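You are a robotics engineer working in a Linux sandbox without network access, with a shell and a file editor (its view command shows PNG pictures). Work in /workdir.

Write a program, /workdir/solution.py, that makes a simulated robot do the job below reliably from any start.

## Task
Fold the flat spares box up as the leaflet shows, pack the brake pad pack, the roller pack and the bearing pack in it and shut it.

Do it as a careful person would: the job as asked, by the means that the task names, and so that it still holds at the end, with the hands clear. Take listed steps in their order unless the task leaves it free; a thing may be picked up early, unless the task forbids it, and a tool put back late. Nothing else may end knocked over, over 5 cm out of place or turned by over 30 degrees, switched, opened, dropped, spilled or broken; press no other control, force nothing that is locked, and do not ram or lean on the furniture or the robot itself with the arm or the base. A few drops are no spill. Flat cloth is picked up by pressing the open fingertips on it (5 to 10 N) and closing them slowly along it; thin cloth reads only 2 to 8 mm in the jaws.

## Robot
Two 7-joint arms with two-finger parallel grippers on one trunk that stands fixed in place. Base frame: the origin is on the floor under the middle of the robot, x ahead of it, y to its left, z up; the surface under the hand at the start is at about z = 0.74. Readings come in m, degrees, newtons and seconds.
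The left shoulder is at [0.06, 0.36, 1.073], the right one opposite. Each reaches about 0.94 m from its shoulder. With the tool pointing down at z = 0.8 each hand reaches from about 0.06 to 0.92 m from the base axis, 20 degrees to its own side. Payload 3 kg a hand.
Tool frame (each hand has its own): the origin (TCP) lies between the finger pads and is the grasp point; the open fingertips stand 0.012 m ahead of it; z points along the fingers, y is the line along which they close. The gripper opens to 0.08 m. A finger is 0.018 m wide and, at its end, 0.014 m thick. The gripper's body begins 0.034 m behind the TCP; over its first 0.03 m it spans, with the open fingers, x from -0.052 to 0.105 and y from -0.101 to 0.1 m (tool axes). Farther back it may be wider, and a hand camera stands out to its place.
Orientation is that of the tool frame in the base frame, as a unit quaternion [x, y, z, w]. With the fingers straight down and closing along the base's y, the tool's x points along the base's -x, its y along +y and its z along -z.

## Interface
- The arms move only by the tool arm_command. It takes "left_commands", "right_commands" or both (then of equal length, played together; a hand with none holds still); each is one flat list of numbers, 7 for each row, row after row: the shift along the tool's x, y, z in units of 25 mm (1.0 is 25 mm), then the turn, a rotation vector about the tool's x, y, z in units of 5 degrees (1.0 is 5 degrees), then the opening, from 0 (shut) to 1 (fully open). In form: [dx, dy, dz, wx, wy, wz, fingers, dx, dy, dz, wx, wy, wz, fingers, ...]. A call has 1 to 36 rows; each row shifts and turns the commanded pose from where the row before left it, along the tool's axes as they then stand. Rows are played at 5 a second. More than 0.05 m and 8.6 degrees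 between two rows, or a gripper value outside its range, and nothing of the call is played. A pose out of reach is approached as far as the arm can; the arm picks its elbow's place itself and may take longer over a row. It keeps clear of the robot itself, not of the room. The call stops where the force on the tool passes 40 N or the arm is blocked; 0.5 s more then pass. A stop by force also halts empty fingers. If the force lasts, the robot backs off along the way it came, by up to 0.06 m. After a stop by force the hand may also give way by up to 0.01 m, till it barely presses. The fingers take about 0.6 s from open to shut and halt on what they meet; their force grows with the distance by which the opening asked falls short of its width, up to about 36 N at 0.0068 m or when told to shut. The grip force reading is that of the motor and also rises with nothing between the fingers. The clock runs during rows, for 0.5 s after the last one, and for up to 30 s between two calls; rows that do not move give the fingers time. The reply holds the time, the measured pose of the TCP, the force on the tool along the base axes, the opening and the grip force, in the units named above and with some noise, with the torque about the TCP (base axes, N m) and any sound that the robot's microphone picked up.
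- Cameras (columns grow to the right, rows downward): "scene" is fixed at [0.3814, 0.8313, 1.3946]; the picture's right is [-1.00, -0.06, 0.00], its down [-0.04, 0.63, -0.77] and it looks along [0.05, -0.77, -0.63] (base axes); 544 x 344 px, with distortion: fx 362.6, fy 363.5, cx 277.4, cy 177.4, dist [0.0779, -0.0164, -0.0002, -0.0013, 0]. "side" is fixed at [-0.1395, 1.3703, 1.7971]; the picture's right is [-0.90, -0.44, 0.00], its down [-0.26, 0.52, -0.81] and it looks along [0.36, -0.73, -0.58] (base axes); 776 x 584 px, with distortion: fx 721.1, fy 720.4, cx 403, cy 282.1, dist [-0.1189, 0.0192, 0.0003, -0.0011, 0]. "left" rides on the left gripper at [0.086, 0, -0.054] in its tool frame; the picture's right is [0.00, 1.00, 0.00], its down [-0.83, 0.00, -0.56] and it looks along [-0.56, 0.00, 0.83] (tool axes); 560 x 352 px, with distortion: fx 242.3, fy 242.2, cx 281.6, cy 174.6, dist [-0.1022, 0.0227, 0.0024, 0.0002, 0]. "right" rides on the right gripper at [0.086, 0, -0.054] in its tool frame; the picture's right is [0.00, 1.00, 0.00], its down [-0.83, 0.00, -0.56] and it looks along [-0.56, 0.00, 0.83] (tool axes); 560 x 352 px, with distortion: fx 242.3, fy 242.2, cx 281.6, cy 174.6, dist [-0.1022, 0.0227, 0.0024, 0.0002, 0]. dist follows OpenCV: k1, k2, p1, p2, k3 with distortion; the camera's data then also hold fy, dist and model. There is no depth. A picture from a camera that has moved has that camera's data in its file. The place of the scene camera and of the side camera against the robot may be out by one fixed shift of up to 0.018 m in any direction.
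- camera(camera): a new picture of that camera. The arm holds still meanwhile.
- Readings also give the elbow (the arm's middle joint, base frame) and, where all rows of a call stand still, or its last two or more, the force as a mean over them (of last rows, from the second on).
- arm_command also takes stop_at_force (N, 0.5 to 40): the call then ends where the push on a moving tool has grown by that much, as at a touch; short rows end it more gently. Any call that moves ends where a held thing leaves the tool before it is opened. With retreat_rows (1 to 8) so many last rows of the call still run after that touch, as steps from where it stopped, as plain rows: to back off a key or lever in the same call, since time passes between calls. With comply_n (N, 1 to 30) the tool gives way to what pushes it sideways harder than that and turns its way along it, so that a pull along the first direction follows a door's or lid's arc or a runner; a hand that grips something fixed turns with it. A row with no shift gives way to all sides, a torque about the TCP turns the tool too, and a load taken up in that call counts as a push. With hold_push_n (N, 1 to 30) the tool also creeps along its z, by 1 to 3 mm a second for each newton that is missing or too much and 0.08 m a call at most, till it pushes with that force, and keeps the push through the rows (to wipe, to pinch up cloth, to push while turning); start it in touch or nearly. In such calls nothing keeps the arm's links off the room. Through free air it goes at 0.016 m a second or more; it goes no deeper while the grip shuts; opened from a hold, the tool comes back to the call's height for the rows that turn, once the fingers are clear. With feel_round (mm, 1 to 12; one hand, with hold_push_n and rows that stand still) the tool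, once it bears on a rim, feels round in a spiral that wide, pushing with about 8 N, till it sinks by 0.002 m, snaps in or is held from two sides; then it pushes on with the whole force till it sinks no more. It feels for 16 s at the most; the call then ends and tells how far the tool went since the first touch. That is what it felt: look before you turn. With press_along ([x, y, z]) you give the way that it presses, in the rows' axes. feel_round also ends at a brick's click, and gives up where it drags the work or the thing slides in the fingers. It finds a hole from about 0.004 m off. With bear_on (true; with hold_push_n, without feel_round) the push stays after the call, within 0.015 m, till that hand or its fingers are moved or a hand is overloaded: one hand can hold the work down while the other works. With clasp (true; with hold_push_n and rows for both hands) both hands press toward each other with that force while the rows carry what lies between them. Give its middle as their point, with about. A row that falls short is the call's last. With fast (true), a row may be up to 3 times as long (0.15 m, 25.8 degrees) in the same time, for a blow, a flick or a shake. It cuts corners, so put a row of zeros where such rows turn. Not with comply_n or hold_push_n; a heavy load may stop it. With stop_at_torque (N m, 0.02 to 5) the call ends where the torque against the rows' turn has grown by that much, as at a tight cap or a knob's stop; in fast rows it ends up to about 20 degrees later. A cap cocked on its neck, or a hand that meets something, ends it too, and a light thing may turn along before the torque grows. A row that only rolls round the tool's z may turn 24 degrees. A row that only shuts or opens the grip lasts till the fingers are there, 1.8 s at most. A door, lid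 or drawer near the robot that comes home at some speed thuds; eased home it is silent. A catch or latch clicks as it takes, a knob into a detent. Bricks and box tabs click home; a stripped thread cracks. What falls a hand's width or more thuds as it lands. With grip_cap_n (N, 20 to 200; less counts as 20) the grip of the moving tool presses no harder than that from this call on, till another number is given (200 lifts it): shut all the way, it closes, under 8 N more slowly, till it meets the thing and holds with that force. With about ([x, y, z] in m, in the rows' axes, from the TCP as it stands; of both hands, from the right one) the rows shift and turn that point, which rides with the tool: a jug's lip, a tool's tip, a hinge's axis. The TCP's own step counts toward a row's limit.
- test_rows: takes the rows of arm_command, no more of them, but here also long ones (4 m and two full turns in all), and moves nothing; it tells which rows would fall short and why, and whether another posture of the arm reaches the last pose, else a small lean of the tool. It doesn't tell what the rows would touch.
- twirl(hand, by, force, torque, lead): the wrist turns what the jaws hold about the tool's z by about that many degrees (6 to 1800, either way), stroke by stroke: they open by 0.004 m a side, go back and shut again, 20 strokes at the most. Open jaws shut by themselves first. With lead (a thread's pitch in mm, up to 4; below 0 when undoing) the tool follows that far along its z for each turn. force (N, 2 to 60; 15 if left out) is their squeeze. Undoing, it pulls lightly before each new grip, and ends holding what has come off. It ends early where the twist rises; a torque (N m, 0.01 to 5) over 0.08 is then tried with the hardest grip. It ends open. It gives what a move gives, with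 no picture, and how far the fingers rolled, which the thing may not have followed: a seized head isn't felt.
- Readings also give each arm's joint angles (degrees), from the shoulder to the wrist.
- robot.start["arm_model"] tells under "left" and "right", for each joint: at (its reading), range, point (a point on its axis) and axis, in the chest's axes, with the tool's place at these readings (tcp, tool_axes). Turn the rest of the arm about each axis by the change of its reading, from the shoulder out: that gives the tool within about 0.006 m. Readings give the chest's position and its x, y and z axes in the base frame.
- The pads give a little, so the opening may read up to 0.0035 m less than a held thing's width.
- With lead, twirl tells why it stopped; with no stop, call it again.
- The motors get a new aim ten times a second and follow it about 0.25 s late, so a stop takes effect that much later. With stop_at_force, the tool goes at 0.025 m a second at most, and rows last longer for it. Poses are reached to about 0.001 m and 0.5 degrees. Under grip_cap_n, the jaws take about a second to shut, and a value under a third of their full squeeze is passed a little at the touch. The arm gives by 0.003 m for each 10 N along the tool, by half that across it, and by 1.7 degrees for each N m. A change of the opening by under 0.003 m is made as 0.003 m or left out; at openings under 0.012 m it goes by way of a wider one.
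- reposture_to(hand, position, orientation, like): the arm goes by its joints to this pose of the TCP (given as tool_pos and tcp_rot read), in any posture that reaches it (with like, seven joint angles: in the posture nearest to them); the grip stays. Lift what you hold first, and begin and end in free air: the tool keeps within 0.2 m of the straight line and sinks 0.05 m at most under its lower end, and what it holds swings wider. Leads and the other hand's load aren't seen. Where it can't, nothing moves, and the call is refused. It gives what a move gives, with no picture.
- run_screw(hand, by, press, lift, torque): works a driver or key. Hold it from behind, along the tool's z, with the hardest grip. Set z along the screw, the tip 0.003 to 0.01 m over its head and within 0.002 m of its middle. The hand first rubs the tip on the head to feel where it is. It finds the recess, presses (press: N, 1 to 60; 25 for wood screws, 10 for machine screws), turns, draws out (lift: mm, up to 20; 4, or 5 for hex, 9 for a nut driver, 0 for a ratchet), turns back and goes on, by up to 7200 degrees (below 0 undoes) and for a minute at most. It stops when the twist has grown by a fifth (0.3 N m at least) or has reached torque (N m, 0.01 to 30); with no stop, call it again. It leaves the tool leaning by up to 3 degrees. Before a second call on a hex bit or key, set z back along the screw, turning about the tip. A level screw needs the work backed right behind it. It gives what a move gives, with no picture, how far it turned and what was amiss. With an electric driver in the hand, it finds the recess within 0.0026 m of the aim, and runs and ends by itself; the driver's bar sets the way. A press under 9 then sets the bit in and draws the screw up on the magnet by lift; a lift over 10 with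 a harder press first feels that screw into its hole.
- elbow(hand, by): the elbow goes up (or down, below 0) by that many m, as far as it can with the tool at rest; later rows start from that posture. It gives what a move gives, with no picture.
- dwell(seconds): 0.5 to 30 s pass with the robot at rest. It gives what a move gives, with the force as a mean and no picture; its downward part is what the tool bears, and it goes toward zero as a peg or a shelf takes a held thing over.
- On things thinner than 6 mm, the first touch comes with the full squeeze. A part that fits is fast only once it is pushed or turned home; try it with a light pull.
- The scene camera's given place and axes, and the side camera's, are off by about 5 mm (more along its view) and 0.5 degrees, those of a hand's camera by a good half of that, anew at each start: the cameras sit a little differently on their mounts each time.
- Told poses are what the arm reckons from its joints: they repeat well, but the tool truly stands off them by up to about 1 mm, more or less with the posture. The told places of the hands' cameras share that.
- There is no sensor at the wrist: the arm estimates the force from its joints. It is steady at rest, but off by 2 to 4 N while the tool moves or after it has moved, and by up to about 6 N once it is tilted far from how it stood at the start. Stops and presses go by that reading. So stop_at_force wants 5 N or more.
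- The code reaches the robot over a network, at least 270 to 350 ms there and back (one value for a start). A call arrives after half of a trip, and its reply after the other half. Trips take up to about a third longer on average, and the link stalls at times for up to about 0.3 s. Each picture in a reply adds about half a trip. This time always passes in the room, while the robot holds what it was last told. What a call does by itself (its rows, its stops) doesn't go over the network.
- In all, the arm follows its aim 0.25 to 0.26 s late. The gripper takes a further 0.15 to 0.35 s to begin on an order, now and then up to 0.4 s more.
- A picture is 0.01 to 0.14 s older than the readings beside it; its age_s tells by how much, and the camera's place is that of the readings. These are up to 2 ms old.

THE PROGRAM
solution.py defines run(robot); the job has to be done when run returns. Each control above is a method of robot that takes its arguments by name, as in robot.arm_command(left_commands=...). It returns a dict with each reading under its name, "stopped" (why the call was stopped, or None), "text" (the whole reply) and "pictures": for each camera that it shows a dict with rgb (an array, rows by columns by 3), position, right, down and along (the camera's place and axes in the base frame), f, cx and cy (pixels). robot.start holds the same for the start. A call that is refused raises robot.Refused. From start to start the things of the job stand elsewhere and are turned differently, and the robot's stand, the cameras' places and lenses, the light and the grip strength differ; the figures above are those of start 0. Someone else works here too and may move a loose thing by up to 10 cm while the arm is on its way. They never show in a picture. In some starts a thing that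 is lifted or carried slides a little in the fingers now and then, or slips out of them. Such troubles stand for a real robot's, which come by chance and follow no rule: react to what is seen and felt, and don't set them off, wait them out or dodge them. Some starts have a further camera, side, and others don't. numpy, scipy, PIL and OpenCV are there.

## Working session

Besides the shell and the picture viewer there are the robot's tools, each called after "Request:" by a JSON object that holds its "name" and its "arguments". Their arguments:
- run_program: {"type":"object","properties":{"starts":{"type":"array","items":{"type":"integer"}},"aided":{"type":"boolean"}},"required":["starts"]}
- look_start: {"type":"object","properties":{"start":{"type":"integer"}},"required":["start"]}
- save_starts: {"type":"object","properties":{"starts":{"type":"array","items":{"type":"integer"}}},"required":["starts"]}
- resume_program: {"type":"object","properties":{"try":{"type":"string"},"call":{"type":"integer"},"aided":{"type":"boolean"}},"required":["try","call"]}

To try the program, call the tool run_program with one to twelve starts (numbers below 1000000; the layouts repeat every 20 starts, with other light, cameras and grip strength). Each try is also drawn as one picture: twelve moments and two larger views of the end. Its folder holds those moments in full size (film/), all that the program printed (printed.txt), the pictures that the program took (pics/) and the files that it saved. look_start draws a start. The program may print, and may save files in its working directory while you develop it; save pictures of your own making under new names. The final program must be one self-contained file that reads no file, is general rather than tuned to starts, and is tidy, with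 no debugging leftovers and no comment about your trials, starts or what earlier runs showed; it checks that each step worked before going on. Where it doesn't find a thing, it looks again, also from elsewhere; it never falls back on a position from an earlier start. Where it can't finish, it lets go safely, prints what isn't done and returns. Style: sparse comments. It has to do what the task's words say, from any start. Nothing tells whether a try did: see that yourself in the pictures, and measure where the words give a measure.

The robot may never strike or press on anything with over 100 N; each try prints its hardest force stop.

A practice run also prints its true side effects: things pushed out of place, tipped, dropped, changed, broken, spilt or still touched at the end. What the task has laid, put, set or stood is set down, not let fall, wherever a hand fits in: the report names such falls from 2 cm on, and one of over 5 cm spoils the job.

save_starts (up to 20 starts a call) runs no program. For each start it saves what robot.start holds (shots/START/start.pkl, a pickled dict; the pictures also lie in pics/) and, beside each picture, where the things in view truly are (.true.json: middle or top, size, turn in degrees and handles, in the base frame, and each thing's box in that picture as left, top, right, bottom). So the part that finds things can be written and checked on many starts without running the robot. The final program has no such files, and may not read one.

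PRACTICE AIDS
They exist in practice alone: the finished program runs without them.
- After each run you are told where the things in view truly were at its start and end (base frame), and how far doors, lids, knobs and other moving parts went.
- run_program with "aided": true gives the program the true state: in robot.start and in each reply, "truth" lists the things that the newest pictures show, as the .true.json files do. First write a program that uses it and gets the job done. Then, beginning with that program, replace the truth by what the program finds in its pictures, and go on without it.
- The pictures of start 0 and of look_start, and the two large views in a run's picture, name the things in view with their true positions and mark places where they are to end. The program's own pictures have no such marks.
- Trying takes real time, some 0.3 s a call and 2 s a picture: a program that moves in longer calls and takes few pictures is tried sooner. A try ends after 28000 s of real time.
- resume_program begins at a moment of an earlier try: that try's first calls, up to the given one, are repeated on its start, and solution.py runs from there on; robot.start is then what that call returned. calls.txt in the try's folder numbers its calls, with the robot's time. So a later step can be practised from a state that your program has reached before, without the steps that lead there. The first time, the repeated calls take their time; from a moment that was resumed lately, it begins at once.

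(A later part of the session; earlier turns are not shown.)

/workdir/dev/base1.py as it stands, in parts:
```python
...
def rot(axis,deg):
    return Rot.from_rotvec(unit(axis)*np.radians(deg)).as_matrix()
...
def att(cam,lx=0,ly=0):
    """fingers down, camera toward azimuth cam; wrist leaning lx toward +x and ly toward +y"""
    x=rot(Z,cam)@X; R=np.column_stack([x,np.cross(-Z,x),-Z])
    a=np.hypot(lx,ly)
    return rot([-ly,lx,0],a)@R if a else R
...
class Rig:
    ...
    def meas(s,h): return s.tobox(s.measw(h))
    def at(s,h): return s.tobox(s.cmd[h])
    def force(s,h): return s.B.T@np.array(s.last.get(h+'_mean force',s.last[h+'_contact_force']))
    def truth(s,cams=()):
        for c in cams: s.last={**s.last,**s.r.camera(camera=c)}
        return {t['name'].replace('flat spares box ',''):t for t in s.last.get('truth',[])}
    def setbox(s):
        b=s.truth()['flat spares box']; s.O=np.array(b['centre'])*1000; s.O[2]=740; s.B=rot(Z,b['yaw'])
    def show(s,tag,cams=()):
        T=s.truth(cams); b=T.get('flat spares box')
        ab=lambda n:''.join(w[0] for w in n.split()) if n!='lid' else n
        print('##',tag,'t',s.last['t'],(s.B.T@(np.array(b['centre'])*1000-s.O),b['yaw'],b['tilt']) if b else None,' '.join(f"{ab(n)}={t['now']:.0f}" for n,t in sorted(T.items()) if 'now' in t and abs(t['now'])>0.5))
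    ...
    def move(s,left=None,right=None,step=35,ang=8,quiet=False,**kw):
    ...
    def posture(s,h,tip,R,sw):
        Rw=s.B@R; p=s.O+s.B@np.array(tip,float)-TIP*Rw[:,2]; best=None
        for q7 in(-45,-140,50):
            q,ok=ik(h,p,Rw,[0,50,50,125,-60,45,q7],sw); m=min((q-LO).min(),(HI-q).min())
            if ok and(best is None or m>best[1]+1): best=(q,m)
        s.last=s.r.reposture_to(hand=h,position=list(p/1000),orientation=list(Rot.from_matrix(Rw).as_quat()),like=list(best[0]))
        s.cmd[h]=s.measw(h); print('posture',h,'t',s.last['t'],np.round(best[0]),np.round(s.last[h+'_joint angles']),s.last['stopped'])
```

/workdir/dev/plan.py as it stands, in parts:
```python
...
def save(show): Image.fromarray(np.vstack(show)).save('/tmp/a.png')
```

View /workdir/start0/pics/000_side.png

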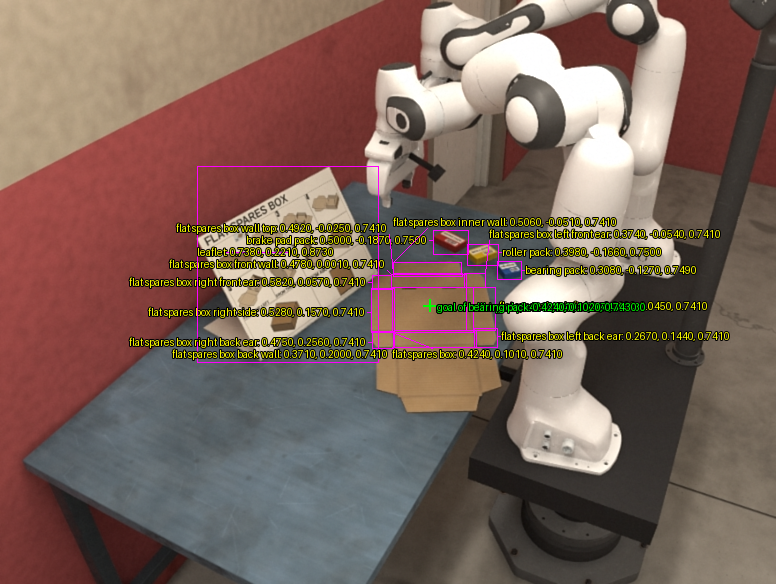

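```bash
cd /workdir; cat /tmp/pry.py; ls shots/2 shots/2/* ; ls runs/016_start2 runs/016_start2/*/; cat runs/016_start2/solution.py | sed -n '/^def run/,$p'; ls /tmp/*.png
```

```text
def pry(g,h,name,c,o,L,cam,al=25,d=3.,sq=4.2,tops=(22,),F=22,lev=None):
    c=np.array([*c,0.]); o=np.array([*o,0.]); gap=L+d; W=gap/2+5
    R0=att(cam,*(-(rot(Z,cam)@X)[:2]*al)); ax=np.cross(o,Z)
    A=lambda phi:rot(ax,phi)@R0
    def tips(pose,W=W):
        p,R=pose; y=R[:,1]*np.sign(R[:,1]@o); q=p-8.5*R[:,0]*np.sign(al)
        return (q+W*y)[2],(q-W*y)[2]
    def pose(s,zo,zi):
        phi=np.degrees(np.arcsin((zo-zi)/2/W)); R=A(phi); p=c+o*s
        return p+Z*(zo-tips((p,R))[0]),R
    s=L+4-gap/2
    g.move(**{h:[(c+o*s+[0,0,45],A(0),gap/80),pose(s,8,6)]},quiet=True)
    if lev is None:
        g.move(**{h:[(None,)]*4},hold_push_n=8,quiet=True); Li=tips(g.meas(h))[1]
        g.move(**{h:[pose(s,Li-1,Li+5),(None,)]},quiet=True)
        g.move(**{h:[(None,)]*4},hold_push_n=8,quiet=True); Lo=tips(g.meas(h))[0]
    else: Lo,Li=lev
    g.move(**{h:[pose(s,Lo+0.3,Li+3),pose(s-6,Lo+0.3,Li+3)]},step=2,quiet=True); n=np.array(tips(g.meas(h)))-[Lo,Li]
    s-=6
    p,R=pose(s,Lo-0.264*F-0.1,Li-0.336*F)
    g.move(**{h:[(p,R),(None,),(None,None,(gap-sq)/80),(None,),(None,),(None,)]},step=3,quiet=True)
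    def rep(tag):
        gp=g.last[h+'_finger_gap']*1000; b=g.truth()['flat spares box']
        print(name,tag,'gap %.1f'%(gp-gap+sq),'F',g.force(h),'pred %.1f'%np.degrees(np.arcsin((tips(g.meas(h),gp/2)[0]-Lo)/L)),'now',g.truth()[name]['now'],'s %.1f'%((g.meas(h)[0]-c)@o),'box %.0f'%(g.B.T@(np.array(b['centre'])*1000-g.O)@o))
    rep('pinch')
    piv=p-o*W-8.5*R[:,0]*np.sign(al)+Z*0.3*F
    def roll(phi):
        Q=rot(ax,phi); return (piv+Q@(p+Z*0.3*F-piv)-Z*0.3*F,Q@R)
    for a,b in zip((0,*tops),tops):
        g.move(**{h:[roll(f) for f in np.linspace(a,b,int((b-a)/2.4)+2)[1:]]},quiet=True); rep(b)
        if g.truth()[name]['now']<b/2: break
    g.move(**{h:[(g.at(h)[0]+[0,0,8]+o*2,None,min(1,(gap+14)/80)),(None,),(None,),(g.at(h)[0]+[0,0,40]+o*5,A(0))]},quiet=True); g.show('released'); g.setbox()
    return Lo,Li
shots/2/start.pkl

shots/2:
pics
start.pkl

shots/2/pics:
000_left.json
000_left.png
000_left.true.json
000_right.json
000_right.png
000_right.true.json
000_scene.json
000_scene.png
000_scene.true.json
000_side.json
000_side.png
000_side.true.json
runs/016_start2:
calls.txt
film
film.png
pics
printed.txt
solution.py

runs/016_start2/film/:
00_0s.png
01_21s.png
02_32s.png
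03_51s.png
04_67s.png
05_79s.png
06_96s.png
07_111s.png
08_141s.png
09_173s.png
10_194s.png
11_236s.png

runs/016_start2/pics/:
060_scene.json
060_scene.png
061_side.json
061_side.png
def run(robot):
    g=Rig(robot); g.truth(['scene','side']); g.setbox()
    y=-45
    g.move(right=[([-100,-150,200],att(90))],quiet=True)
    g.posture('right',[-160,-150,200],att(170,0,0),40); g.posture('left',[45,120,220],att(0,0,0),60)
    def pose(th,r=None,back=0):
        lean=np.interp(th,[0,40,90,130],[20,20,5,0]); r=r or np.interp(th,[0,40,70],[51,49,43])
        b=np.radians(th-np.interp(th,[0,50,75],[6,6,2]))
        R=att(180,-lean,0)
        return (np.array([-91.5-r*np.cos(b)-back,y,1.4+r*np.sin(b)])+8.5*R[:,0],R,0)
    g.move(left=[([45,40,100],att(0,10,0),0.75),([45,40,12],)],right=[([-175,y,100],att(180,-20,0),0),pose(12,back=15)],quiet=True)
    g.move(left=[(None,)]*6,hold_push_n=20,bear_on=True,quiet=True)
    now=12
    for a in [30,45,60,75,90,105,120,135,150,165]:
        g.move(right=[pose(b) for b in [*np.arange(now,a,6),a,a]],step=10,quiet=True); T=g.truth(); top=T['left side']['now']; F=g.force('right')
        g.move(right=[pose(b,back=3) for b in np.arange(a,max(a-55,10),-8)],step=10,quiet=True); now=g.truth()['left side']['now']; F0=g.force('right')
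        g.last=robot.dwell(seconds=4); T=g.truth(); print(a,'top',top,'F',F,F0,'set',now,T['left side']['now'],T['flat spares box']['centre'],T['flat spares box']['yaw'])
        now=max(a-55,10)
    g.last=robot.dwell(seconds=30); g.show('30s')
/tmp/a.png
/tmp/b.png
/tmp/m_scene.png
/tmp/m_side.png
```

```bash
cd /workdir; ls runs/*/pics | head -80; ls pics
```

```text
runs/002_start2/pics:
000_left.json
000_left.png
000_right.json
000_right.png
000_scene.json
000_scene.png
000_side.json
000_side.png
002_left.json
002_left.png
004_left.json
004_left.png
007_left.json
007_left.png
009_left.json
009_left.png
012_left.json
012_left.png
015_left.json
015_left.png

runs/003_start2/pics:
000_left.json
000_left.png
000_right.json
000_right.png
000_scene.json
000_scene.png
000_side.json
000_side.png
006_left.json
006_left.png
009_left.json
009_left.png
012_left.json
012_left.png
016_left.json
016_left.png
018_left.json
018_left.png
022_left.json
022_left.png

runs/004_start2/pics:
000_left.json
000_left.png
000_right.json
000_right.png
000_scene.json
000_scene.png
000_side.json
000_side.png
005_scene.json
005_scene.png

runs/005_start2/pics:
000_left.json
000_left.png
000_right.json
000_right.png
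000_scene.json
000_scene.png
000_side.json
000_side.png
005_scene.json
005_scene.png
020_scene.json
020_scene.png
021_right.json
021_right.png
023_scene.json
023_scene.png
026_scene.json
026_scene.png

runs/006_start2/pics:
000_left.json
000_left.png
000_right.json
```

```bash
cd /workdir; python3 -c "
from PIL import Image
import numpy as np
ims=[Image.open(f'runs/002_start2/pics/{n}_left.png') for n in ('004','007','009','012')]
a=np.vstack([np.hstack([np.array(ims[0]),np.array(ims[1])]),np.hstack([np.array(ims[2]),np.array(ims[3])])])
Image.fromarray(a).resize((1680,1056),Image.LANCZOS).save('/tmp/a.png')"
```

```text
(no output)
```

View /tmp/a.png

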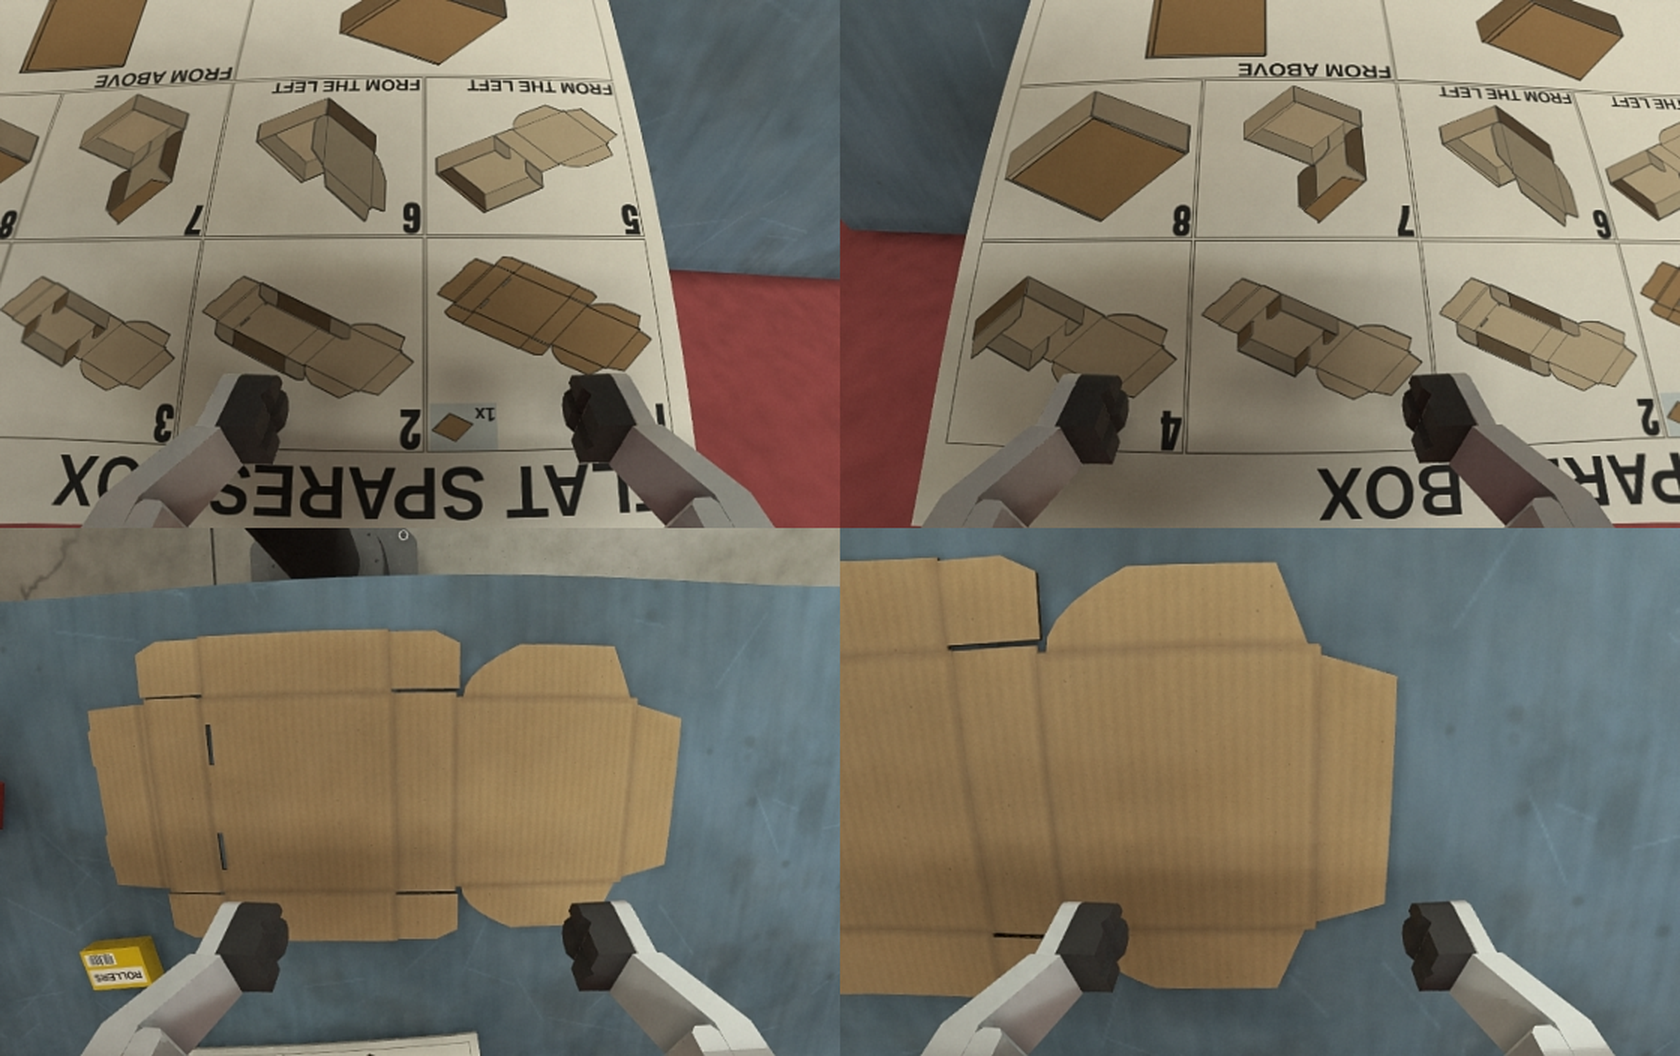

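```bash
cd /workdir; cat > /tmp/e.py <<'E'
SG={'left':1,'right':-1}
def run(robot):
    g=Rig(robot); g.setbox()
    gap=76; lev={h:0 for h in SG}
    def pad(h,x,z,roll=-3.5):
        sg=SG[h]; R=rot(Y,-sg*roll)@att(90*sg,0,20*sg); yy=R[:,1]*np.sign(R[0,1]*sg)
        return np.array([sg*x,sg*38,z+lev[h]])-yy*gap/2-8.5*R[:,0],R,gap/80
    both=lambda pts,**kw:g.move(**{h:[pad(h,*p) for p in pts] for h in SG},quiet=True,**kw)
    err=lambda:np.array([(g.meas(h)[0]-g.at(h)[0])[[0,2]]*[SG[h],1] for h in SG]).ravel()
    g.posture('left',[100,120,220],att(90,0,10),50); g.posture('right',[-100,-100,200],att(-90,0,-10),40)
    both([(153,60),(153,7)]); both([(153,-2),(153,-2)],step=3)
    for h in SG: lev[h]=g.meas(h)[0][2]-pad(h,153,0)[0][2]
    print(lev,g.force('left'),g.force('right'))
    D=8
    both([(153,-2),(145-D,-2)],step=2); print(err(),g.force('left'),g.force('right'))
    def arc(th):
        r=53.5-np.interp(th,[70,95],[0,11]); c,s=np.cos(np.radians(th)),np.sin(np.radians(th))
        z=1.2+r*s-1.4*c; roll=np.degrees(np.arcsin((z-4)/81)) if th<=13 else np.interp(th,[13,36],[5.7,-3.5])
        return 91.5-np.interp(th,[0,13,36,70,95],[D,D,5,3,2])+r*c+1.4*s,z-np.interp(th,[90,140],[0,1.5]),roll
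    for a,b in[(0,13),(13,24),(24,36),(36,70),(70,95),(95,120),(120,138)]:
        both([arc(t) for t in np.linspace(a,b,2+(b-a)//(3 if a<30 else 6))[1:]]); g.show(b); print(err(),g.force('left'),g.force('right'))
        if g.truth()['left side']['now']<b/2: return
    g.last=robot.dwell(seconds=8)
    both([arc(t) for t in range(135,95,-8)]+[(96,45),(108,50),(108,90)],step=8); g.show('released')
E
cat dev/base1.py /tmp/e.py > solution.py
```

```text
(no output)
```

Request:
{"name": "run_program", "arguments": {"starts": [2], "aided": true}}

```text
start 2: the program ran to its end; ended at 19 s after 8 calls; force stops 0; side effects: none; picture: runs/020_start2/film.png
truly, at the start (base frame, m): flat spares box middle [0.449, 0.109, 0.741], turned -1.0 degrees; brake pad pack middle [0.438, -0.238, 0.75], turned -107.0 degrees; flat spares box inside top [0.449, 0.111, 0.743], turned -1.0 degrees; roller pack middle [0.619, -0.097, 0.75], turned -84.0 degrees; bearing pack middle [0.553, -0.288, 0.749], turned -136.0 degrees; leaflet middle [0.822, 0.07, 0.873], turned -86.0 degrees; flat spares box right side middle [0.568, 0.108, 0.741], turned to 0.0 degrees (shut 90.0, open 0.0); flat spares box right back ear middle [0.569, 0.221, 0.741], turned to 0.0 degrees (shut 90.0, open 0.0); flat spares box right front ear middle [0.566, -0.004, 0.741], turned to -0.0 degrees (shut 90.0, open 0.0); flat spares box right lid wing middle [0.559, 0.333, 0.741], turned to 0.0 degrees (shut 90.0, open 0.0); flat spares box inner wall middle [0.448, -0.063, 0.741], turned to -0.0 degrees (shut 90.0, open 0.0); flat spares box back wall middle [0.451, 0.223, 0.741], turned to -0.0 degrees (shut 90.0, open 0.0); flat spares box wall top middle [0.448, -0.034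, 0.741], turned to -0.0 degrees (shut 90.0, open 0.0); flat spares box front wall middle [0.448, -0.004, 0.741], turned to -0.0 degrees (shut 90.0, open 0.0); flat spares box lid middle [0.452, 0.331, 0.741], turned to 0.0 degrees (shut 90.0, open 0.0); flat spares box left front ear middle [0.33, -0.002, 0.741], turned to -0.0 degrees (shut 90.0, open 0.0)
truly, at the end (base frame, m): flat spares box middle [0.454, 0.113, 0.742], turned 2.0 degrees; brake pad pack middle [0.438, -0.238, 0.75], turned -107.0 degrees; flat spares box inside top [0.454, 0.115, 0.743], turned 2.0 degrees; roller pack middle [0.619, -0.097, 0.75], turned -84.0 degrees; bearing pack middle [0.553, -0.288, 0.749], turned -136.0 degrees; flat spares box right side middle [0.572, 0.117, 0.743], turned to 3.6 degrees (shut 90.0, open 0.0); flat spares box left side middle [0.336, 0.109, 0.742], turned to -0.3 degrees (shut 90.0, open 0.0); flat spares box left front ear middle [0.34, -0.003, 0.742], turned to 0.1 degrees (shut 90.0, open 0.0); flat spares box right back ear middle [0.568, 0.229, 0.743], turned to 0.1 degrees (shut 90.0, open 0.0); flat spares box back wall middle [0.45, 0.226, 0.742], turned to -0.0 degrees (shut 90.0, open 0.0); flat spares box front wall middle [0.458, 0.0, 0.742], turned to -0.0 degrees (shut 90.0, open 0.0); flat spares box right front ear middle [0.575, 0.004, 0.743], turned to -0.0 degrees (shut 90.0, open 0.0); flat spares box left back ear middle [0.332, 0.222, 0.742], turned to -0.0 degrees (shut 90.0, open 0.0); flat spares box wall top middle [0.459, -0.03, 0.742], turned to 0.0 degrees (shut 90.0, open 0.0); flat spares box inner wall middle [0.459, -0.06, 0.742], turned to 0.0 degrees (shut 90.0, open 0.0); flat spares box right lid wing middle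 [0.554, 0.341, 0.742], turned to 0.2 degrees (shut 90.0, open 0.0)
truly, parts that move: flat spares box right side turns from 90 (shut) to 0 (open) degrees: 0 at the start, 0 to 12.4 on the way, 3.6 at the end; flat spares box right back ear turns from 90 (shut) to 0 (open) degrees: 0 at the start, 0 to 0.1 on the way, 0.1 at the end; flat spares box right front ear turns from 90 (shut) to 0 (open) degrees: -0 at the start, -0 to -0 on the way, -0 at the end; flat spares box right lid wing turns from 90 (shut) to 0 (open) degrees: 0 at the start, 0 to 0.2 on the way, 0.2 at the end; flat spares box inner wall turns from 90 (shut) to 0 (open) degrees: -0 at the start, -0 to -0 on the way, 0 at the end; flat spares box back wall turns from 90 (shut) to 0 (open) degrees: -0 at the start, -0.5 to -0 on the way, -0 at the end; flat spares box wall top turns from 90 (shut) to 0 (open) degrees: -0 at the start, -0 to -0 on the way, 0 at the end; flat spares box front wall turns from 90 (shut) to 0 (open) degrees: -0 at the start, -0 to 0.2 on the way, -0 at the end
posture left t 3.5 [-75.  49.  92. 132. -48.  58. -45.] [-75.  47.  92. 132. -47.  57. -46.] None
posture right t 7.1 [-48.  40.  96. 144. -50.  44.  -4.] [-48.  39.  96. 144. -50.  44.  -4.] None
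{'left': np.float64(1.1154760028202455), 'right': np.float64(0.7210318764616188)} [-2.5  0.6  5.9] [ 1.7 -1.9  7.9]
[5.7 1.9 6.1 1.8] [14.2  2.2  1.6] [-12.6  -2.    3.6]
## 13 t 15.8 (array([-1.,  2.,  2.]), 0.0, 0) ls=13 rs=12
[ 4.5  0.1  6.5 -0. ] [14.   4.1  0.6] [-12.8  -3.    0. ]
## 24 t 17.4 (array([-1.,  2., 12.]), 0.0, 1) ls=13 rs=12
[ 5.8  1.   7.4 -0.6] [15.6  3.6  1.1] [-16.1  -4.4   0.6]
## 36 t 19.2 (array([4.9, 4.1, 2. ]), 2.0, 0) rs=4
[0.3 0.3 0.  0.2] [-0.1 -0.5  0.8] [-0.2 -0.1 -0.6]
```

```bash
cd /workdir; python3 - <<'E'
s=open('/tmp/e.py').read()
s=s.replace("if th<=13 else np.interp(th,[13,36],[5.7,-3.5])","if th<=30 else np.interp(th,[30,45,80],[16.2,16.2,-3.5])").replace("[0,13,36,70,95],[D,D,5,3,2]","[0,30,45,70,95],[D,D,5,3,2]")
s=s.replace("[(0,13),(13,24),(24,36),(36,70)","[(0,18),(18,30),(30,45),(45,70)")
open('/tmp/e.py','w').write(s)
E
cat dev/base1.py /tmp/e.py > solution.py
```

```text
(no output)
```

Request:
{"name": "run_program", "arguments": {"starts": [2], "aided": true}}

```text
start 2: the program ran to its end; ended at 16 s after 6 calls; force stops 0; side effects: spares box is still touched; picture: runs/021_start2/film.png
truly, at the start (base frame, m): flat spares box middle [0.449, 0.109, 0.741], turned -1.0 degrees; brake pad pack middle [0.438, -0.238, 0.75], turned -107.0 degrees; flat spares box inside top [0.449, 0.111, 0.743], turned -1.0 degrees; roller pack middle [0.619, -0.097, 0.75], turned -84.0 degrees; bearing pack middle [0.553, -0.288, 0.749], turned -136.0 degrees; leaflet middle [0.822, 0.07, 0.873], turned -86.0 degrees; flat spares box right side middle [0.568, 0.108, 0.741], turned to 0.0 degrees (shut 90.0, open 0.0); flat spares box right back ear middle [0.569, 0.221, 0.741], turned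 to 0.0 degrees (shut 90.0, open 0.0); flat spares box right front ear middle [0.566, -0.004, 0.741], turned to -0.0 degrees (shut 90.0, open 0.0); flat spares box right lid wing middle [0.559, 0.333, 0.741], turned to 0.0 degrees (shut 90.0, open 0.0); flat spares box inner wall middle [0.448, -0.063, 0.741], turned to -0.0 degrees (shut 90.0, open 0.0); flat spares box back wall middle [0.451, 0.223, 0.741], turned to -0.0 degrees (shut 90.0, open 0.0); flat spares box wall top middle [0.448, -0.034, 0.741], turned to -0.0 degrees (shut 90.0, open 0.0); flat spares box front wall middle [0.448, -0.004, 0.741], turned to -0.0 degrees (shut 90.0, open 0.0); flat spares box lid middle [0.452, 0.331, 0.741], turned to 0.0 degrees (shut 90.0, open 0.0); flat spares box left front ear middle [0.33, -0.002, 0.741], turned to -0.0 degrees (shut 90.0, open 0.0)
truly, at the end (base frame, m): flat spares box middle [0.446, 0.112, 0.741], turned 1.0 degrees; brake pad pack middle [0.438, -0.238, 0.75], turned -107.0 degrees; flat spares box inside top [0.446, 0.114, 0.743], turned 1.0 degrees; roller pack middle [0.619, -0.097, 0.75], turned -84.0 degrees; bearing pack middle [0.553, -0.288, 0.749], turned -136.0 degrees; flat spares box right side middle [0.564, 0.114, 0.742], turned to 1.0 degrees (shut 90.0, open 0.0); flat spares box left side middle [0.328, 0.11, 0.742], turned to 0.2 degrees (shut 90.0, open 0.0); flat spares box left front ear middle [0.33, -0.003, 0.742], turned to 0.0 degrees (shut 90.0, open 0.0); flat spares box right back ear middle [0.563, 0.226, 0.742], turned to 0.0 degrees (shut 90.0, open 0.0); flat spares box front wall middle [0.448, -0.001, 0.742], turned to 0.1 degrees (shut 90.0, open 0.0); flat spares box back wall middle [0.445, 0.225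, 0.741], turned to 0.0 degrees (shut 90.0, open 0.0); flat spares box right front ear middle [0.566, 0.001, 0.742], turned to 0.0 degrees (shut 90.0, open 0.0); flat spares box wall top middle [0.449, -0.031, 0.742], turned to -0.0 degrees (shut 90.0, open 0.0); flat spares box left back ear middle [0.327, 0.222, 0.742], turned to 0.0 degrees (shut 90.0, open 0.0); flat spares box inner wall middle [0.449, -0.061, 0.742], turned to -0.0 degrees (shut 90.0, open 0.0); flat spares box right lid wing middle [0.55, 0.338, 0.742], turned to 0.0 degrees (shut 90.0, open 0.0)
truly, parts that move: flat spares box right side turns from 90 (shut) to 0 (open) degrees: 0 at the start, 0 to 1 on the way, 1 at the end; flat spares box right back ear turns from 90 (shut) to 0 (open) degrees: 0 at the start, 0 to 0 on the way, 0 at the end; flat spares box right front ear turns from 90 (shut) to 0 (open) degrees: -0 at the start, -0 to -0 on the way, 0 at the end; flat spares box right lid wing turns from 90 (shut) to 0 (open) degrees: 0 at the start, 0 to 0 on the way, 0 at the end; flat spares box inner wall turns from 90 (shut) to 0 (open) degrees: -0 at the start, -0 to -0 on the way, -0 at the end; flat spares box back wall turns from 90 (shut) to 0 (open) degrees: -0 at the start, -0 to -0 on the way, 0 at the end; flat spares box wall top turns from 90 (shut) to 0 (open) degrees: -0 at the start, -0 to -0 on the way, -0 at the end; flat spares box front wall turns from 90 (shut) to 0 (open) degrees: -0 at the start, -0 to 0.1 on the way, 0.1 at the end
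posture left t 3.5 [-75.  49.  92. 132. -48.  58. -45.] [-75.  47.  92. 132. -47.  57. -46.] None
posture right t 7.1 [-48.  40.  96. 144. -50.  44.  -4.] [-48.  39.  96. 144. -50.  44.  -4.] None
{'left': np.float64(1.019309814761372), 'right': np.float64(0.6220605974459188)} [-3.3  0.7  7.2] [ 3.9 -0.6  8.3]
[4.5 2.1 7.8 1.6] [10.8  0.8  1.5] [-14.5  -3.5   7.1]
## 18 t 16.1 (array([-3.1,  2.9,  1. ]), 1.0, 0) rs=1
[-0.5 -0.   0.8 -0. ] [-0.3  0.5  0.6] [1.6 1.3 2.3]
```

```bash
cd /workdir; cat > /tmp/e.py <<'E'
def run(robot):
    g=Rig(robot); g.setbox()
    g.posture('left',[45,120,220],att(0,0,0),60); g.move(right=[([-100,-200,200],att(90))],quiet=True); g.posture('right',[-160,-150,200],att(170,0,0),40)
    g.move(left=[([20,30,100],att(0,12,0),0.75),([20,30,10],),([20,30,-6],),(None,)],step=8,quiet=True); print(g.force('left'),g.meas('left')[0])
    y=-10
    for lean,D,gap,dz in[(3,4,0,2),(3,6,0,2),(8,5,0,2),(0,5,0,2),(3,5,30,2),(15,6,0,2),(3,2.5,0,2),(3,5,0,5)]:
        def pose(x,z,l=lean):
            R=att(180,l,0); return np.array([-x,y,z])+9*R[:,0],R,gap/80
        g.move(right=[pose(153,40),pose(153,7)],quiet=True); g.move(right=[pose(153,-dz),(None,)],step=3,quiet=True)
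        lev=g.meas('right')[0][2]-pose(153,0)[0][2]
        g.move(right=[pose(145-D,-dz),(None,)],step=2,quiet=True); e=lambda:(g.meas('right')[0]-g.at('right')[0])[[0,2]]; e0=e(); F=g.force('right')
        out=[]
        arc=lambda th:pose(91.5-D+53.5*np.cos(np.radians(th)),lev+53.5*np.sin(np.radians(th)))
        for a,b in[(0,7),(7,13),(13,13)]:
            g.move(right=[arc(t) for t in np.linspace(a,b,4)],quiet=True); out.append(g.truth()['left side']['now'])
        print(lean,D,gap,dz,'lev %.1f'%lev,e0,F,out,e(),g.force('right'),g.B.T@(np.array(g.truth()['flat spares box']['centre'])*1000-g.O))
        g.move(right=[pose(155,16),(None,)],quiet=True); g.setbox()
E
cat dev/base1.py /tmp/e.py > solution.py
```

```text
(no output)
```

Request:
{"name": "run_program", "arguments": {"starts": [2], "aided": true}}

```text
start 2: the program ran to its end; ended at 110 s after 60 calls; force stops 4, the hardest at 40 N; side effects: spares box is still touched; picture: runs/022_start2/film.png
truly, at the start (base frame, m): flat spares box middle [0.449, 0.109, 0.741], turned -1.0 degrees; brake pad pack middle [0.438, -0.238, 0.75], turned -107.0 degrees; flat spares box inside top [0.449, 0.111, 0.743], turned -1.0 degrees; roller pack middle [0.619, -0.097, 0.75], turned -84.0 degrees; bearing pack middle [0.553, -0.288, 0.749], turned -136.0 degrees; leaflet middle [0.822, 0.07, 0.873], turned -86.0 degrees; flat spares box right side middle [0.568, 0.108, 0.741], turned to 0.0 degrees (shut 90.0, open 0.0); flat spares box right back ear middle [0.569, 0.221, 0.741], turned to 0.0 degrees (shut 90.0, open 0.0); flat spares box right front ear middle [0.566, -0.004, 0.741], turned to -0.0 degrees (shut 90.0, open 0.0); flat spares box right lid wing middle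 [0.559, 0.333, 0.741], turned to 0.0 degrees (shut 90.0, open 0.0); flat spares box inner wall middle [0.448, -0.063, 0.741], turned to -0.0 degrees (shut 90.0, open 0.0); flat spares box back wall middle [0.451, 0.223, 0.741], turned to -0.0 degrees (shut 90.0, open 0.0); flat spares box wall top middle [0.448, -0.034, 0.741], turned to -0.0 degrees (shut 90.0, open 0.0); flat spares box front wall middle [0.448, -0.004, 0.741], turned to -0.0 degrees (shut 90.0, open 0.0); flat spares box lid middle [0.452, 0.331, 0.741], turned to 0.0 degrees (shut 90.0, open 0.0); flat spares box left front ear middle [0.33, -0.002, 0.741], turned to -0.0 degrees (shut 90.0, open 0.0)
truly, at the end (base frame, m): flat spares box middle [0.473, 0.111, 0.741], turned 3.0 degrees; brake pad pack middle [0.438, -0.238, 0.75], turned -107.0 degrees; flat spares box inside top [0.473, 0.112, 0.743], turned 3.0 degrees; roller pack middle [0.619, -0.097, 0.75], turned -84.0 degrees; bearing pack middle [0.553, -0.288, 0.749], turned -136.0 degrees; flat spares box left side middle [0.355, 0.105, 0.742], turned to 0.5 degrees (shut 90.0, open 0.0); flat spares box back wall middle [0.468, 0.224, 0.741], turned to 0.0 degrees (shut 90.0, open 0.0); flat spares box left front ear middle [0.361, -0.007, 0.742], turned to 0.2 degrees (shut 90.0, open 0.0); flat spares box right side middle [0.591, 0.116, 0.742], turned to 0.1 degrees (shut 90.0, open 0.0); flat spares box left back ear middle [0.351, 0.218, 0.742], turned to 0.1 degrees (shut 90.0, open 0.0); flat spares box front wall middle [0.478, -0.003, 0.742], turned to 0.0 degrees (shut 90.0, open 0.0); flat spares box right back ear middle [0.586, 0.228, 0.742], turned to 0.1 degrees (shut 90.0, open 0.0); flat spares box wall top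 middle [0.48, -0.032, 0.742], turned to 0.0 degrees (shut 90.0, open 0.0); flat spares box right front ear middle [0.596, 0.003, 0.742], turned to 0.0 degrees (shut 90.0, open 0.0); flat spares box lid middle [0.464, 0.332, 0.741], turned to -0.0 degrees (shut 90.0, open 0.0); flat spares box inner wall middle [0.481, -0.062, 0.742], turned to 0.0 degrees (shut 90.0, open 0.0)
truly, parts that move: flat spares box right side turns from 90 (shut) to 0 (open) degrees: 0 at the start, 0 to 0.1 on the way, 0.1 at the end; flat spares box right back ear turns from 90 (shut) to 0 (open) degrees: 0 at the start, 0 to 0.1 on the way, 0.1 at the end; flat spares box right front ear turns from 90 (shut) to 0 (open) degrees: -0 at the start, -0 to -0 on the way, 0 at the end; flat spares box right lid wing turns from 90 (shut) to 0 (open) degrees: 0 at the start, 0 to 0 on the way, 0 at the end; flat spares box inner wall turns from 90 (shut) to 0 (open) degrees: -0 at the start, -0 to -0 on the way, 0 at the end; flat spares box back wall turns from 90 (shut) to 0 (open) degrees: -0 at the start, -0 to 0.1 on the way, 0 at the end; flat spares box wall top turns from 90 (shut) to 0 (open) degrees: -0 at the start, -0 to -0 on the way, 0 at the end; flat spares box front wall turns from 90 (shut) to 0 (open) degrees: -0 at the start, -0 to 0.1 on the way, 0 at the end
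posture left t 4.3 [ -77.   58.  100.  138.  -61.   73. -121.] [ -77.   57.  100.  138.  -60.   72. -122.] None
posture right t 11.0 [-57.  41. 109. 152. -49.  56. 101.] [-58.  40. 110. 152. -48.  55. 101.] None
[-6.9  7.  27.8] [20.8 29.5  4.7]
3 4 0 2 lev 0.2 [-2.8  2.2] [-4.4 -4.4  6. ] [5.9, 0.1, 0.1] [-0.8  0.4] [1.9 0.9 0.3] [1. 0. 1.]
3 6 0 2 lev 0.2 [-5.3  2.3] [-11.1  -2.5   6.3] [5.6, 10.2, 9.4] [-4.1 -1.4] [-6.4 -1.1 -1.2] [ 2. -1.  1.]
8 5 0 2 lev 0.1 [-5.   2.3] [-7.5 -0.2  5.4] [6.3, 11.6, 11.6] [-4.7 -1.2] [-7.8 -1.6 -3. ] [0. 0. 1.]
   >> stopped in row 6 (right hand): the force on the tool passed its limit at 40 N (the readings are from after the stop); the commanded pose is now the measured one []
0 5 0 2 lev 0.0 [0. 0.] [ 0.7 -0.7 -1.4] [0.9, 0.9, 0.9] [-0.3 -0.3] [ 1.6  0.9 -0.9] [4. 1. 1.]
   >> stopped in row 4 (right hand): the force on the tool passed its limit at 40 N (the readings are from after the stop); the commanded pose is now the measured one []
3 5 30 2 lev 0.3 [-1.4  2.2] [-2.5  0.2  4.3] [0.6, 0.6, 0.6] [-0.1 -0.2] [ 1.8  0.6 -0.5] [6. 0. 1.]
15 6 0 2 lev 0.2 [-1.6  2.3] [-2.1 -0.5  7.2] [0.1, 0.1, 0.1] [ 0.2 -0.4] [ 3.3  0.  -1.2] [6.  0.9 1. ]
   >> stopped in row 4 (right hand): the force on the tool passed its limit at 40 N (the readings are from after the stop); the commanded pose is now the measured one []
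3 2.5 0 2 lev 0.0 [-1.3  2.3] [-4.5 -2.7  7.6] [0.5, 0.5, 0.5] [ 0.  -0.1] [ 2.3  0.2 -0.2] [3.  0.9 1. ]
   >> stopped in row 6 (right hand): the force on the tool passed its limit at 40 N (the readings are from after the stop); the commanded pose is now the measured one []
3 5 0 5 lev 0.1 [0. 0.] [1.9 0.1 0.2] [0.5, 0.5, 0.5] [-2.8 -0.5] [1.6 0.4 0.3] [ 2.  -0.1  1. ]
```

```bash
cd /workdir; sed -n 22,36p runs/022_start2/calls.txt | cut -c1-220
```

```text
22 49.6 s arm_command
23 51.2 s arm_command
24 52.8 s arm_command
25 54.1 s arm_command
26 55.3 s arm_command
27 57.0 s arm_command
28 58.9 s arm_command
29 60.5 s arm_command
30 62.1 s arm_command
31 63.7 s arm_command
32 64.9 s arm_command
33 66.2 s arm_command
34 67.7 s arm_command
35 70.1 s arm_command
36 71.7 s arm_command
```

View /workdir/runs/022_start2/film.png

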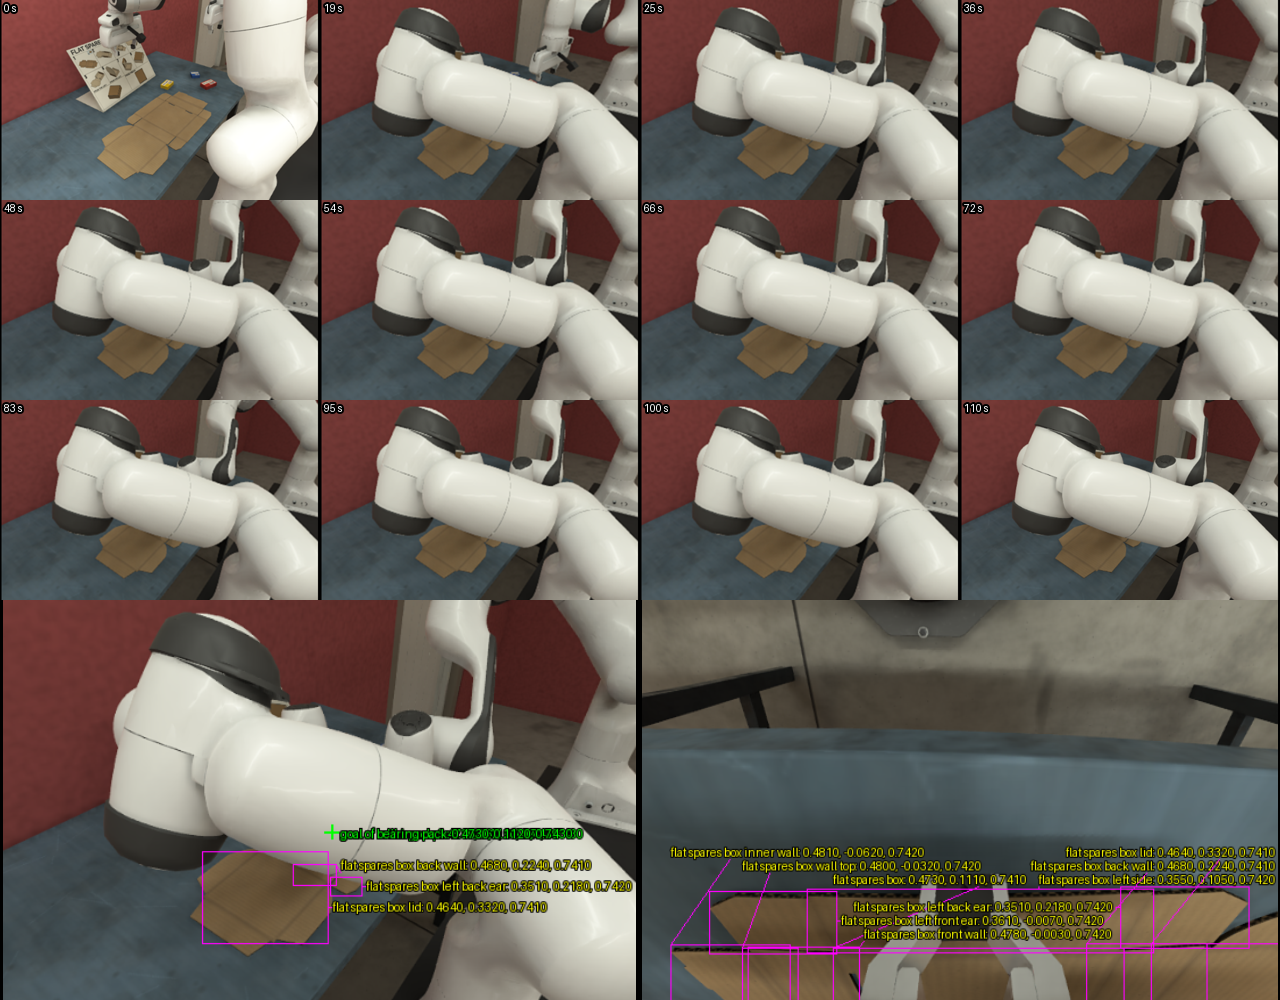

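```bash
cd /workdir; cat > /tmp/e.py <<'E'
def run(robot):
    g=Rig(robot); g.setbox()
    g.posture('left',[45,120,220],att(0,0,0),60); g.move(right=[([-100,-200,200],att(90))],quiet=True); g.posture('right',[-160,-150,200],att(170,0,0),40)
    g.move(left=[([25,20,100],att(0,15,0),0.75),([25,20,25],)],quiet=True)
    y=-10
    for lean,D,gap,dz in[(8,5,0,0.3),(8,7,0,0.3),(12,6,0,0.3),(16,6,0,0.3),(5,6,0,0.3),(8,6,30,0.3),(8,3.5,0,0.3),(8,6,0,-0.7),(8,6,0,-1.4),(8,9,0,0.3)]:
        def pose(x,z,l=lean):
            R=att(180,l,0); return np.array([-x,y,z])+9*R[:,0],R,gap/80
        g.move(left=[([25,20,9],),([25,20,-5],),(None,)],step=5,quiet=True); g.setbox()
        g.move(right=[pose(153,40),pose(153,7)],step=20,quiet=True); g.move(right=[pose(153,-1.5),(None,)],step=3,quiet=True)
        lev=g.meas('right')[0][2]-pose(153,0)[0][2]
        g.move(right=[pose(153,lev-dz),pose(145-D,lev-dz),(None,)],step=2,quiet=True); e=lambda:(g.meas('right')[0]-g.at('right')[0])[[0,2]]; e0=e(); F=g.force('right')
        out=[]
        arc=lambda th:pose(91.5-D+53.5*np.cos(np.radians(th)),lev+53.5*np.sin(np.radians(th)))
        for a,b in[(0,7),(7,14),(14,14),(14,14)]:
            g.move(right=[arc(t) for t in np.linspace(a,b,4)],quiet=True); out.append(g.truth()['left side']['now'])
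        print(lean,D,gap,dz,'lev %.1f'%lev,e0,F,out,e(),g.force('right'),g.B.T@(np.array(g.truth()['flat spares box']['centre'])*1000-g.O))
        g.move(right=[pose(155,16),(None,)],quiet=True)
        g.move(left=[([25,20,9],),([25,20,9],)],right=[pose(135,16),pose(135,1),pose(135,1),pose(135,20)],step=6,quiet=True)
E
cat dev/base1.py /tmp/e.py > solution.py
```

```text
(no output)
```

Request:
{"name": "run_program", "arguments": {"starts": [2], "aided": true}}

```text
start 2: the program ran to its end; ended at 202 s after 104 calls; force stops 0; side effects: none; picture: runs/023_start2/film.png
truly, at the start (base frame, m): flat spares box middle [0.449, 0.109, 0.741], turned -1.0 degrees; brake pad pack middle [0.438, -0.238, 0.75], turned -107.0 degrees; flat spares box inside top [0.449, 0.111, 0.743], turned -1.0 degrees; roller pack middle [0.619, -0.097, 0.75], turned -84.0 degrees; bearing pack middle [0.553, -0.288, 0.749], turned -136.0 degrees; leaflet middle [0.822, 0.07, 0.873], turned -86.0 degrees; flat spares box right side middle [0.568, 0.108, 0.741], turned to 0.0 degrees (shut 90.0, open 0.0); flat spares box right back ear middle [0.569, 0.221, 0.741], turned to 0.0 degrees (shut 90.0, open 0.0); flat spares box right front ear middle [0.566, -0.004, 0.741], turned to -0.0 degrees (shut 90.0, open 0.0); flat spares box right lid wing middle [0.559, 0.333, 0.741], turned to 0.0 degrees (shut 90.0, open 0.0); flat spares box inner wall middle [0.448, -0.063, 0.741], turned to -0.0 degrees (shut 90.0, open 0.0); flat spares box back wall middle [0.451, 0.223, 0.741], turned to -0.0 degrees (shut 90.0, open 0.0); flat spares box wall top middle [0.448, -0.034, 0.741], turned to -0.0 degrees (shut 90.0, open 0.0); flat spares box front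 wall middle [0.448, -0.004, 0.741], turned to -0.0 degrees (shut 90.0, open 0.0); flat spares box lid middle [0.452, 0.331, 0.741], turned to 0.0 degrees (shut 90.0, open 0.0); flat spares box left front ear middle [0.33, -0.002, 0.741], turned to -0.0 degrees (shut 90.0, open 0.0)
truly, at the end (base frame, m): flat spares box middle [0.466, 0.104, 0.742], turned -1.0 degrees; brake pad pack middle [0.438, -0.238, 0.75], turned -107.0 degrees; flat spares box inside top [0.466, 0.106, 0.743], turned -1.0 degrees; roller pack middle [0.619, -0.097, 0.75], turned -84.0 degrees; bearing pack middle [0.553, -0.288, 0.749], turned -136.0 degrees; flat spares box left side middle [0.347, 0.106, 0.742], turned to -0.0 degrees (shut 90.0, open 0.0); flat spares box back wall middle [0.467, 0.218, 0.742], turned to -0.0 degrees (shut 90.0, open 0.0); flat spares box right side middle [0.584, 0.103, 0.742], turned to 0.1 degrees (shut 90.0, open 0.0); flat spares box left front ear middle [0.346, -0.006, 0.742], turned to 0.5 degrees (shut 90.0, open 0.0); flat spares box left back ear middle [0.349, 0.219, 0.742], turned to 0.2 degrees (shut 90.0, open 0.0); flat spares box right back ear middle [0.585, 0.215, 0.742], turned to 0.1 degrees (shut 90.0, open 0.0); flat spares box front wall middle [0.464, -0.009, 0.742], turned to 0.0 degrees (shut 90.0, open 0.0); flat spares box right front ear middle [0.582, -0.01, 0.742], turned to -0.0 degrees (shut 90.0, open 0.0); flat spares box wall top middle [0.464, -0.039, 0.742], turned to -0.0 degrees (shut 90.0, open 0.0); flat spares box inner wall middle [0.463, -0.068, 0.742], turned to -0.0 degrees (shut 90.0, open 0.0); flat spares box lid middle [0.469, 0.326, 0.742], turned to 0.0 degrees (shut 90.0, open 0.0)
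truly, parts that move: flat spares box right side turns from 90 (shut) to 0 (open) degrees: 0 at the start, 0 to 0.1 on the way, 0.1 at the end; flat spares box right back ear turns from 90 (shut) to 0 (open) degrees: 0 at the start, 0 to 0.1 on the way, 0.1 at the end; flat spares box right front ear turns from 90 (shut) to 0 (open) degrees: -0 at the start, -0 to -0 on the way, -0 at the end; flat spares box right lid wing turns from 90 (shut) to 0 (open) degrees: 0 at the start, 0 to 0 on the way, 0 at the end; flat spares box inner wall turns from 90 (shut) to 0 (open) degrees: -0 at the start, -0 to -0 on the way, -0 at the end; flat spares box back wall turns from 90 (shut) to 0 (open) degrees: -0 at the start, -0 to 0.1 on the way, -0 at the end; flat spares box wall top turns from 90 (shut) to 0 (open) degrees: -0 at the start, -0 to -0 on the way, -0 at the end; flat spares box front wall turns from 90 (shut) to 0 (open) degrees: -0 at the start, -0 to -0 on the way, 0 at the end
posture left t 4.3 [ -77.   58.  100.  138.  -61.   73. -121.] [ -77.   57.  100.  138.  -60.   72. -122.] None
posture right t 11.0 [-57.  41. 109. 152. -49.  56. 101.] [-58.  41. 110. 152. -48.  55. 101.] None
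8 5 0 0.3 lev 0.2 [-4.3  0.5] [-9.  -2.2  5.4] [5.6, 11.8, 11.8, 11.8] [-3.1 -2.2] [-6.1 -1.2 -1. ] [ 2. -1.  1.]
8 7 0 0.3 lev -0.0 [-5.1  0.6] [-12.2  -4.2   6.5] [5.8, 12.0, 12.3, 12.3] [-3.8 -1.5] [-5.9 -1.1 -3. ] [3.  0.1 1. ]
12 6 0 0.3 lev 0.2 [-4.9  0.2] [-9.1 -3.3  2.7] [5.6, 12.9, 12.9, 12.9] [-3.5 -1.1] [-7.4 -2.7 -1.8] [ 2. -1.  1.]
16 6 0 0.3 lev 0.2 [-6.   0.4] [0.2 0.6 1.8] [0.6, 0.6, 0.6, 0.6] [-5.4  0.6] [ 3.2  0.1 -1.9] [0. 0. 1.]
5 6 0 0.3 lev 0.2 [-4.1  0.4] [-6. -1. -1.] [5.8, 0.0, 0.0, 0.0] [-1.2  1. ] [ 1.3 -1.2 -0.5] [ 2. -1.  1.]
8 6 30 0.3 lev 0.3 [-4.5  0.8] [-6.  -1.8  0.8] [6.8, 12.5, 12.5, 12.5] [-3.6 -0.7] [-5.3 -0.8 -2.6] [2. 0. 1.]
8 3.5 0 0.3 lev -0.0 [-2.5  0.9] [-2.8 -1.8  1.8] [0.7, 0.7, 0.7, 0.7] [-0.6  1.1] [ 2.9 -0.  -0.3] [ 1. -1.  1.]
8 6 0 -0.7 lev 0.3 [-4.1  1.3] [-6.9 -1.3  0.8] [5.1, 0.8, 0.8, 0.8] [-1.1  1.3] [ 2.3 -0.4 -1.5] [1. 0. 1.]
8 6 0 -1.4 lev 0.3 [0.8 1.4] [ 2.3  0.5 -0.8] [0.0, 0.0, 0.0, 0.0] [-0.1  1.7] [ 1.8 -0.2 -0.8] [2. 0. 1.]
8 9 0 0.3 lev 0.4 [-5.   1.9] [-10.9  -4.4   1.2] [5.6, 12.7, 0.0, 0.0] [0.8 2.2] [ 1.5 -0.4 -0.6] [ 4.  -0.9  1. ]
```

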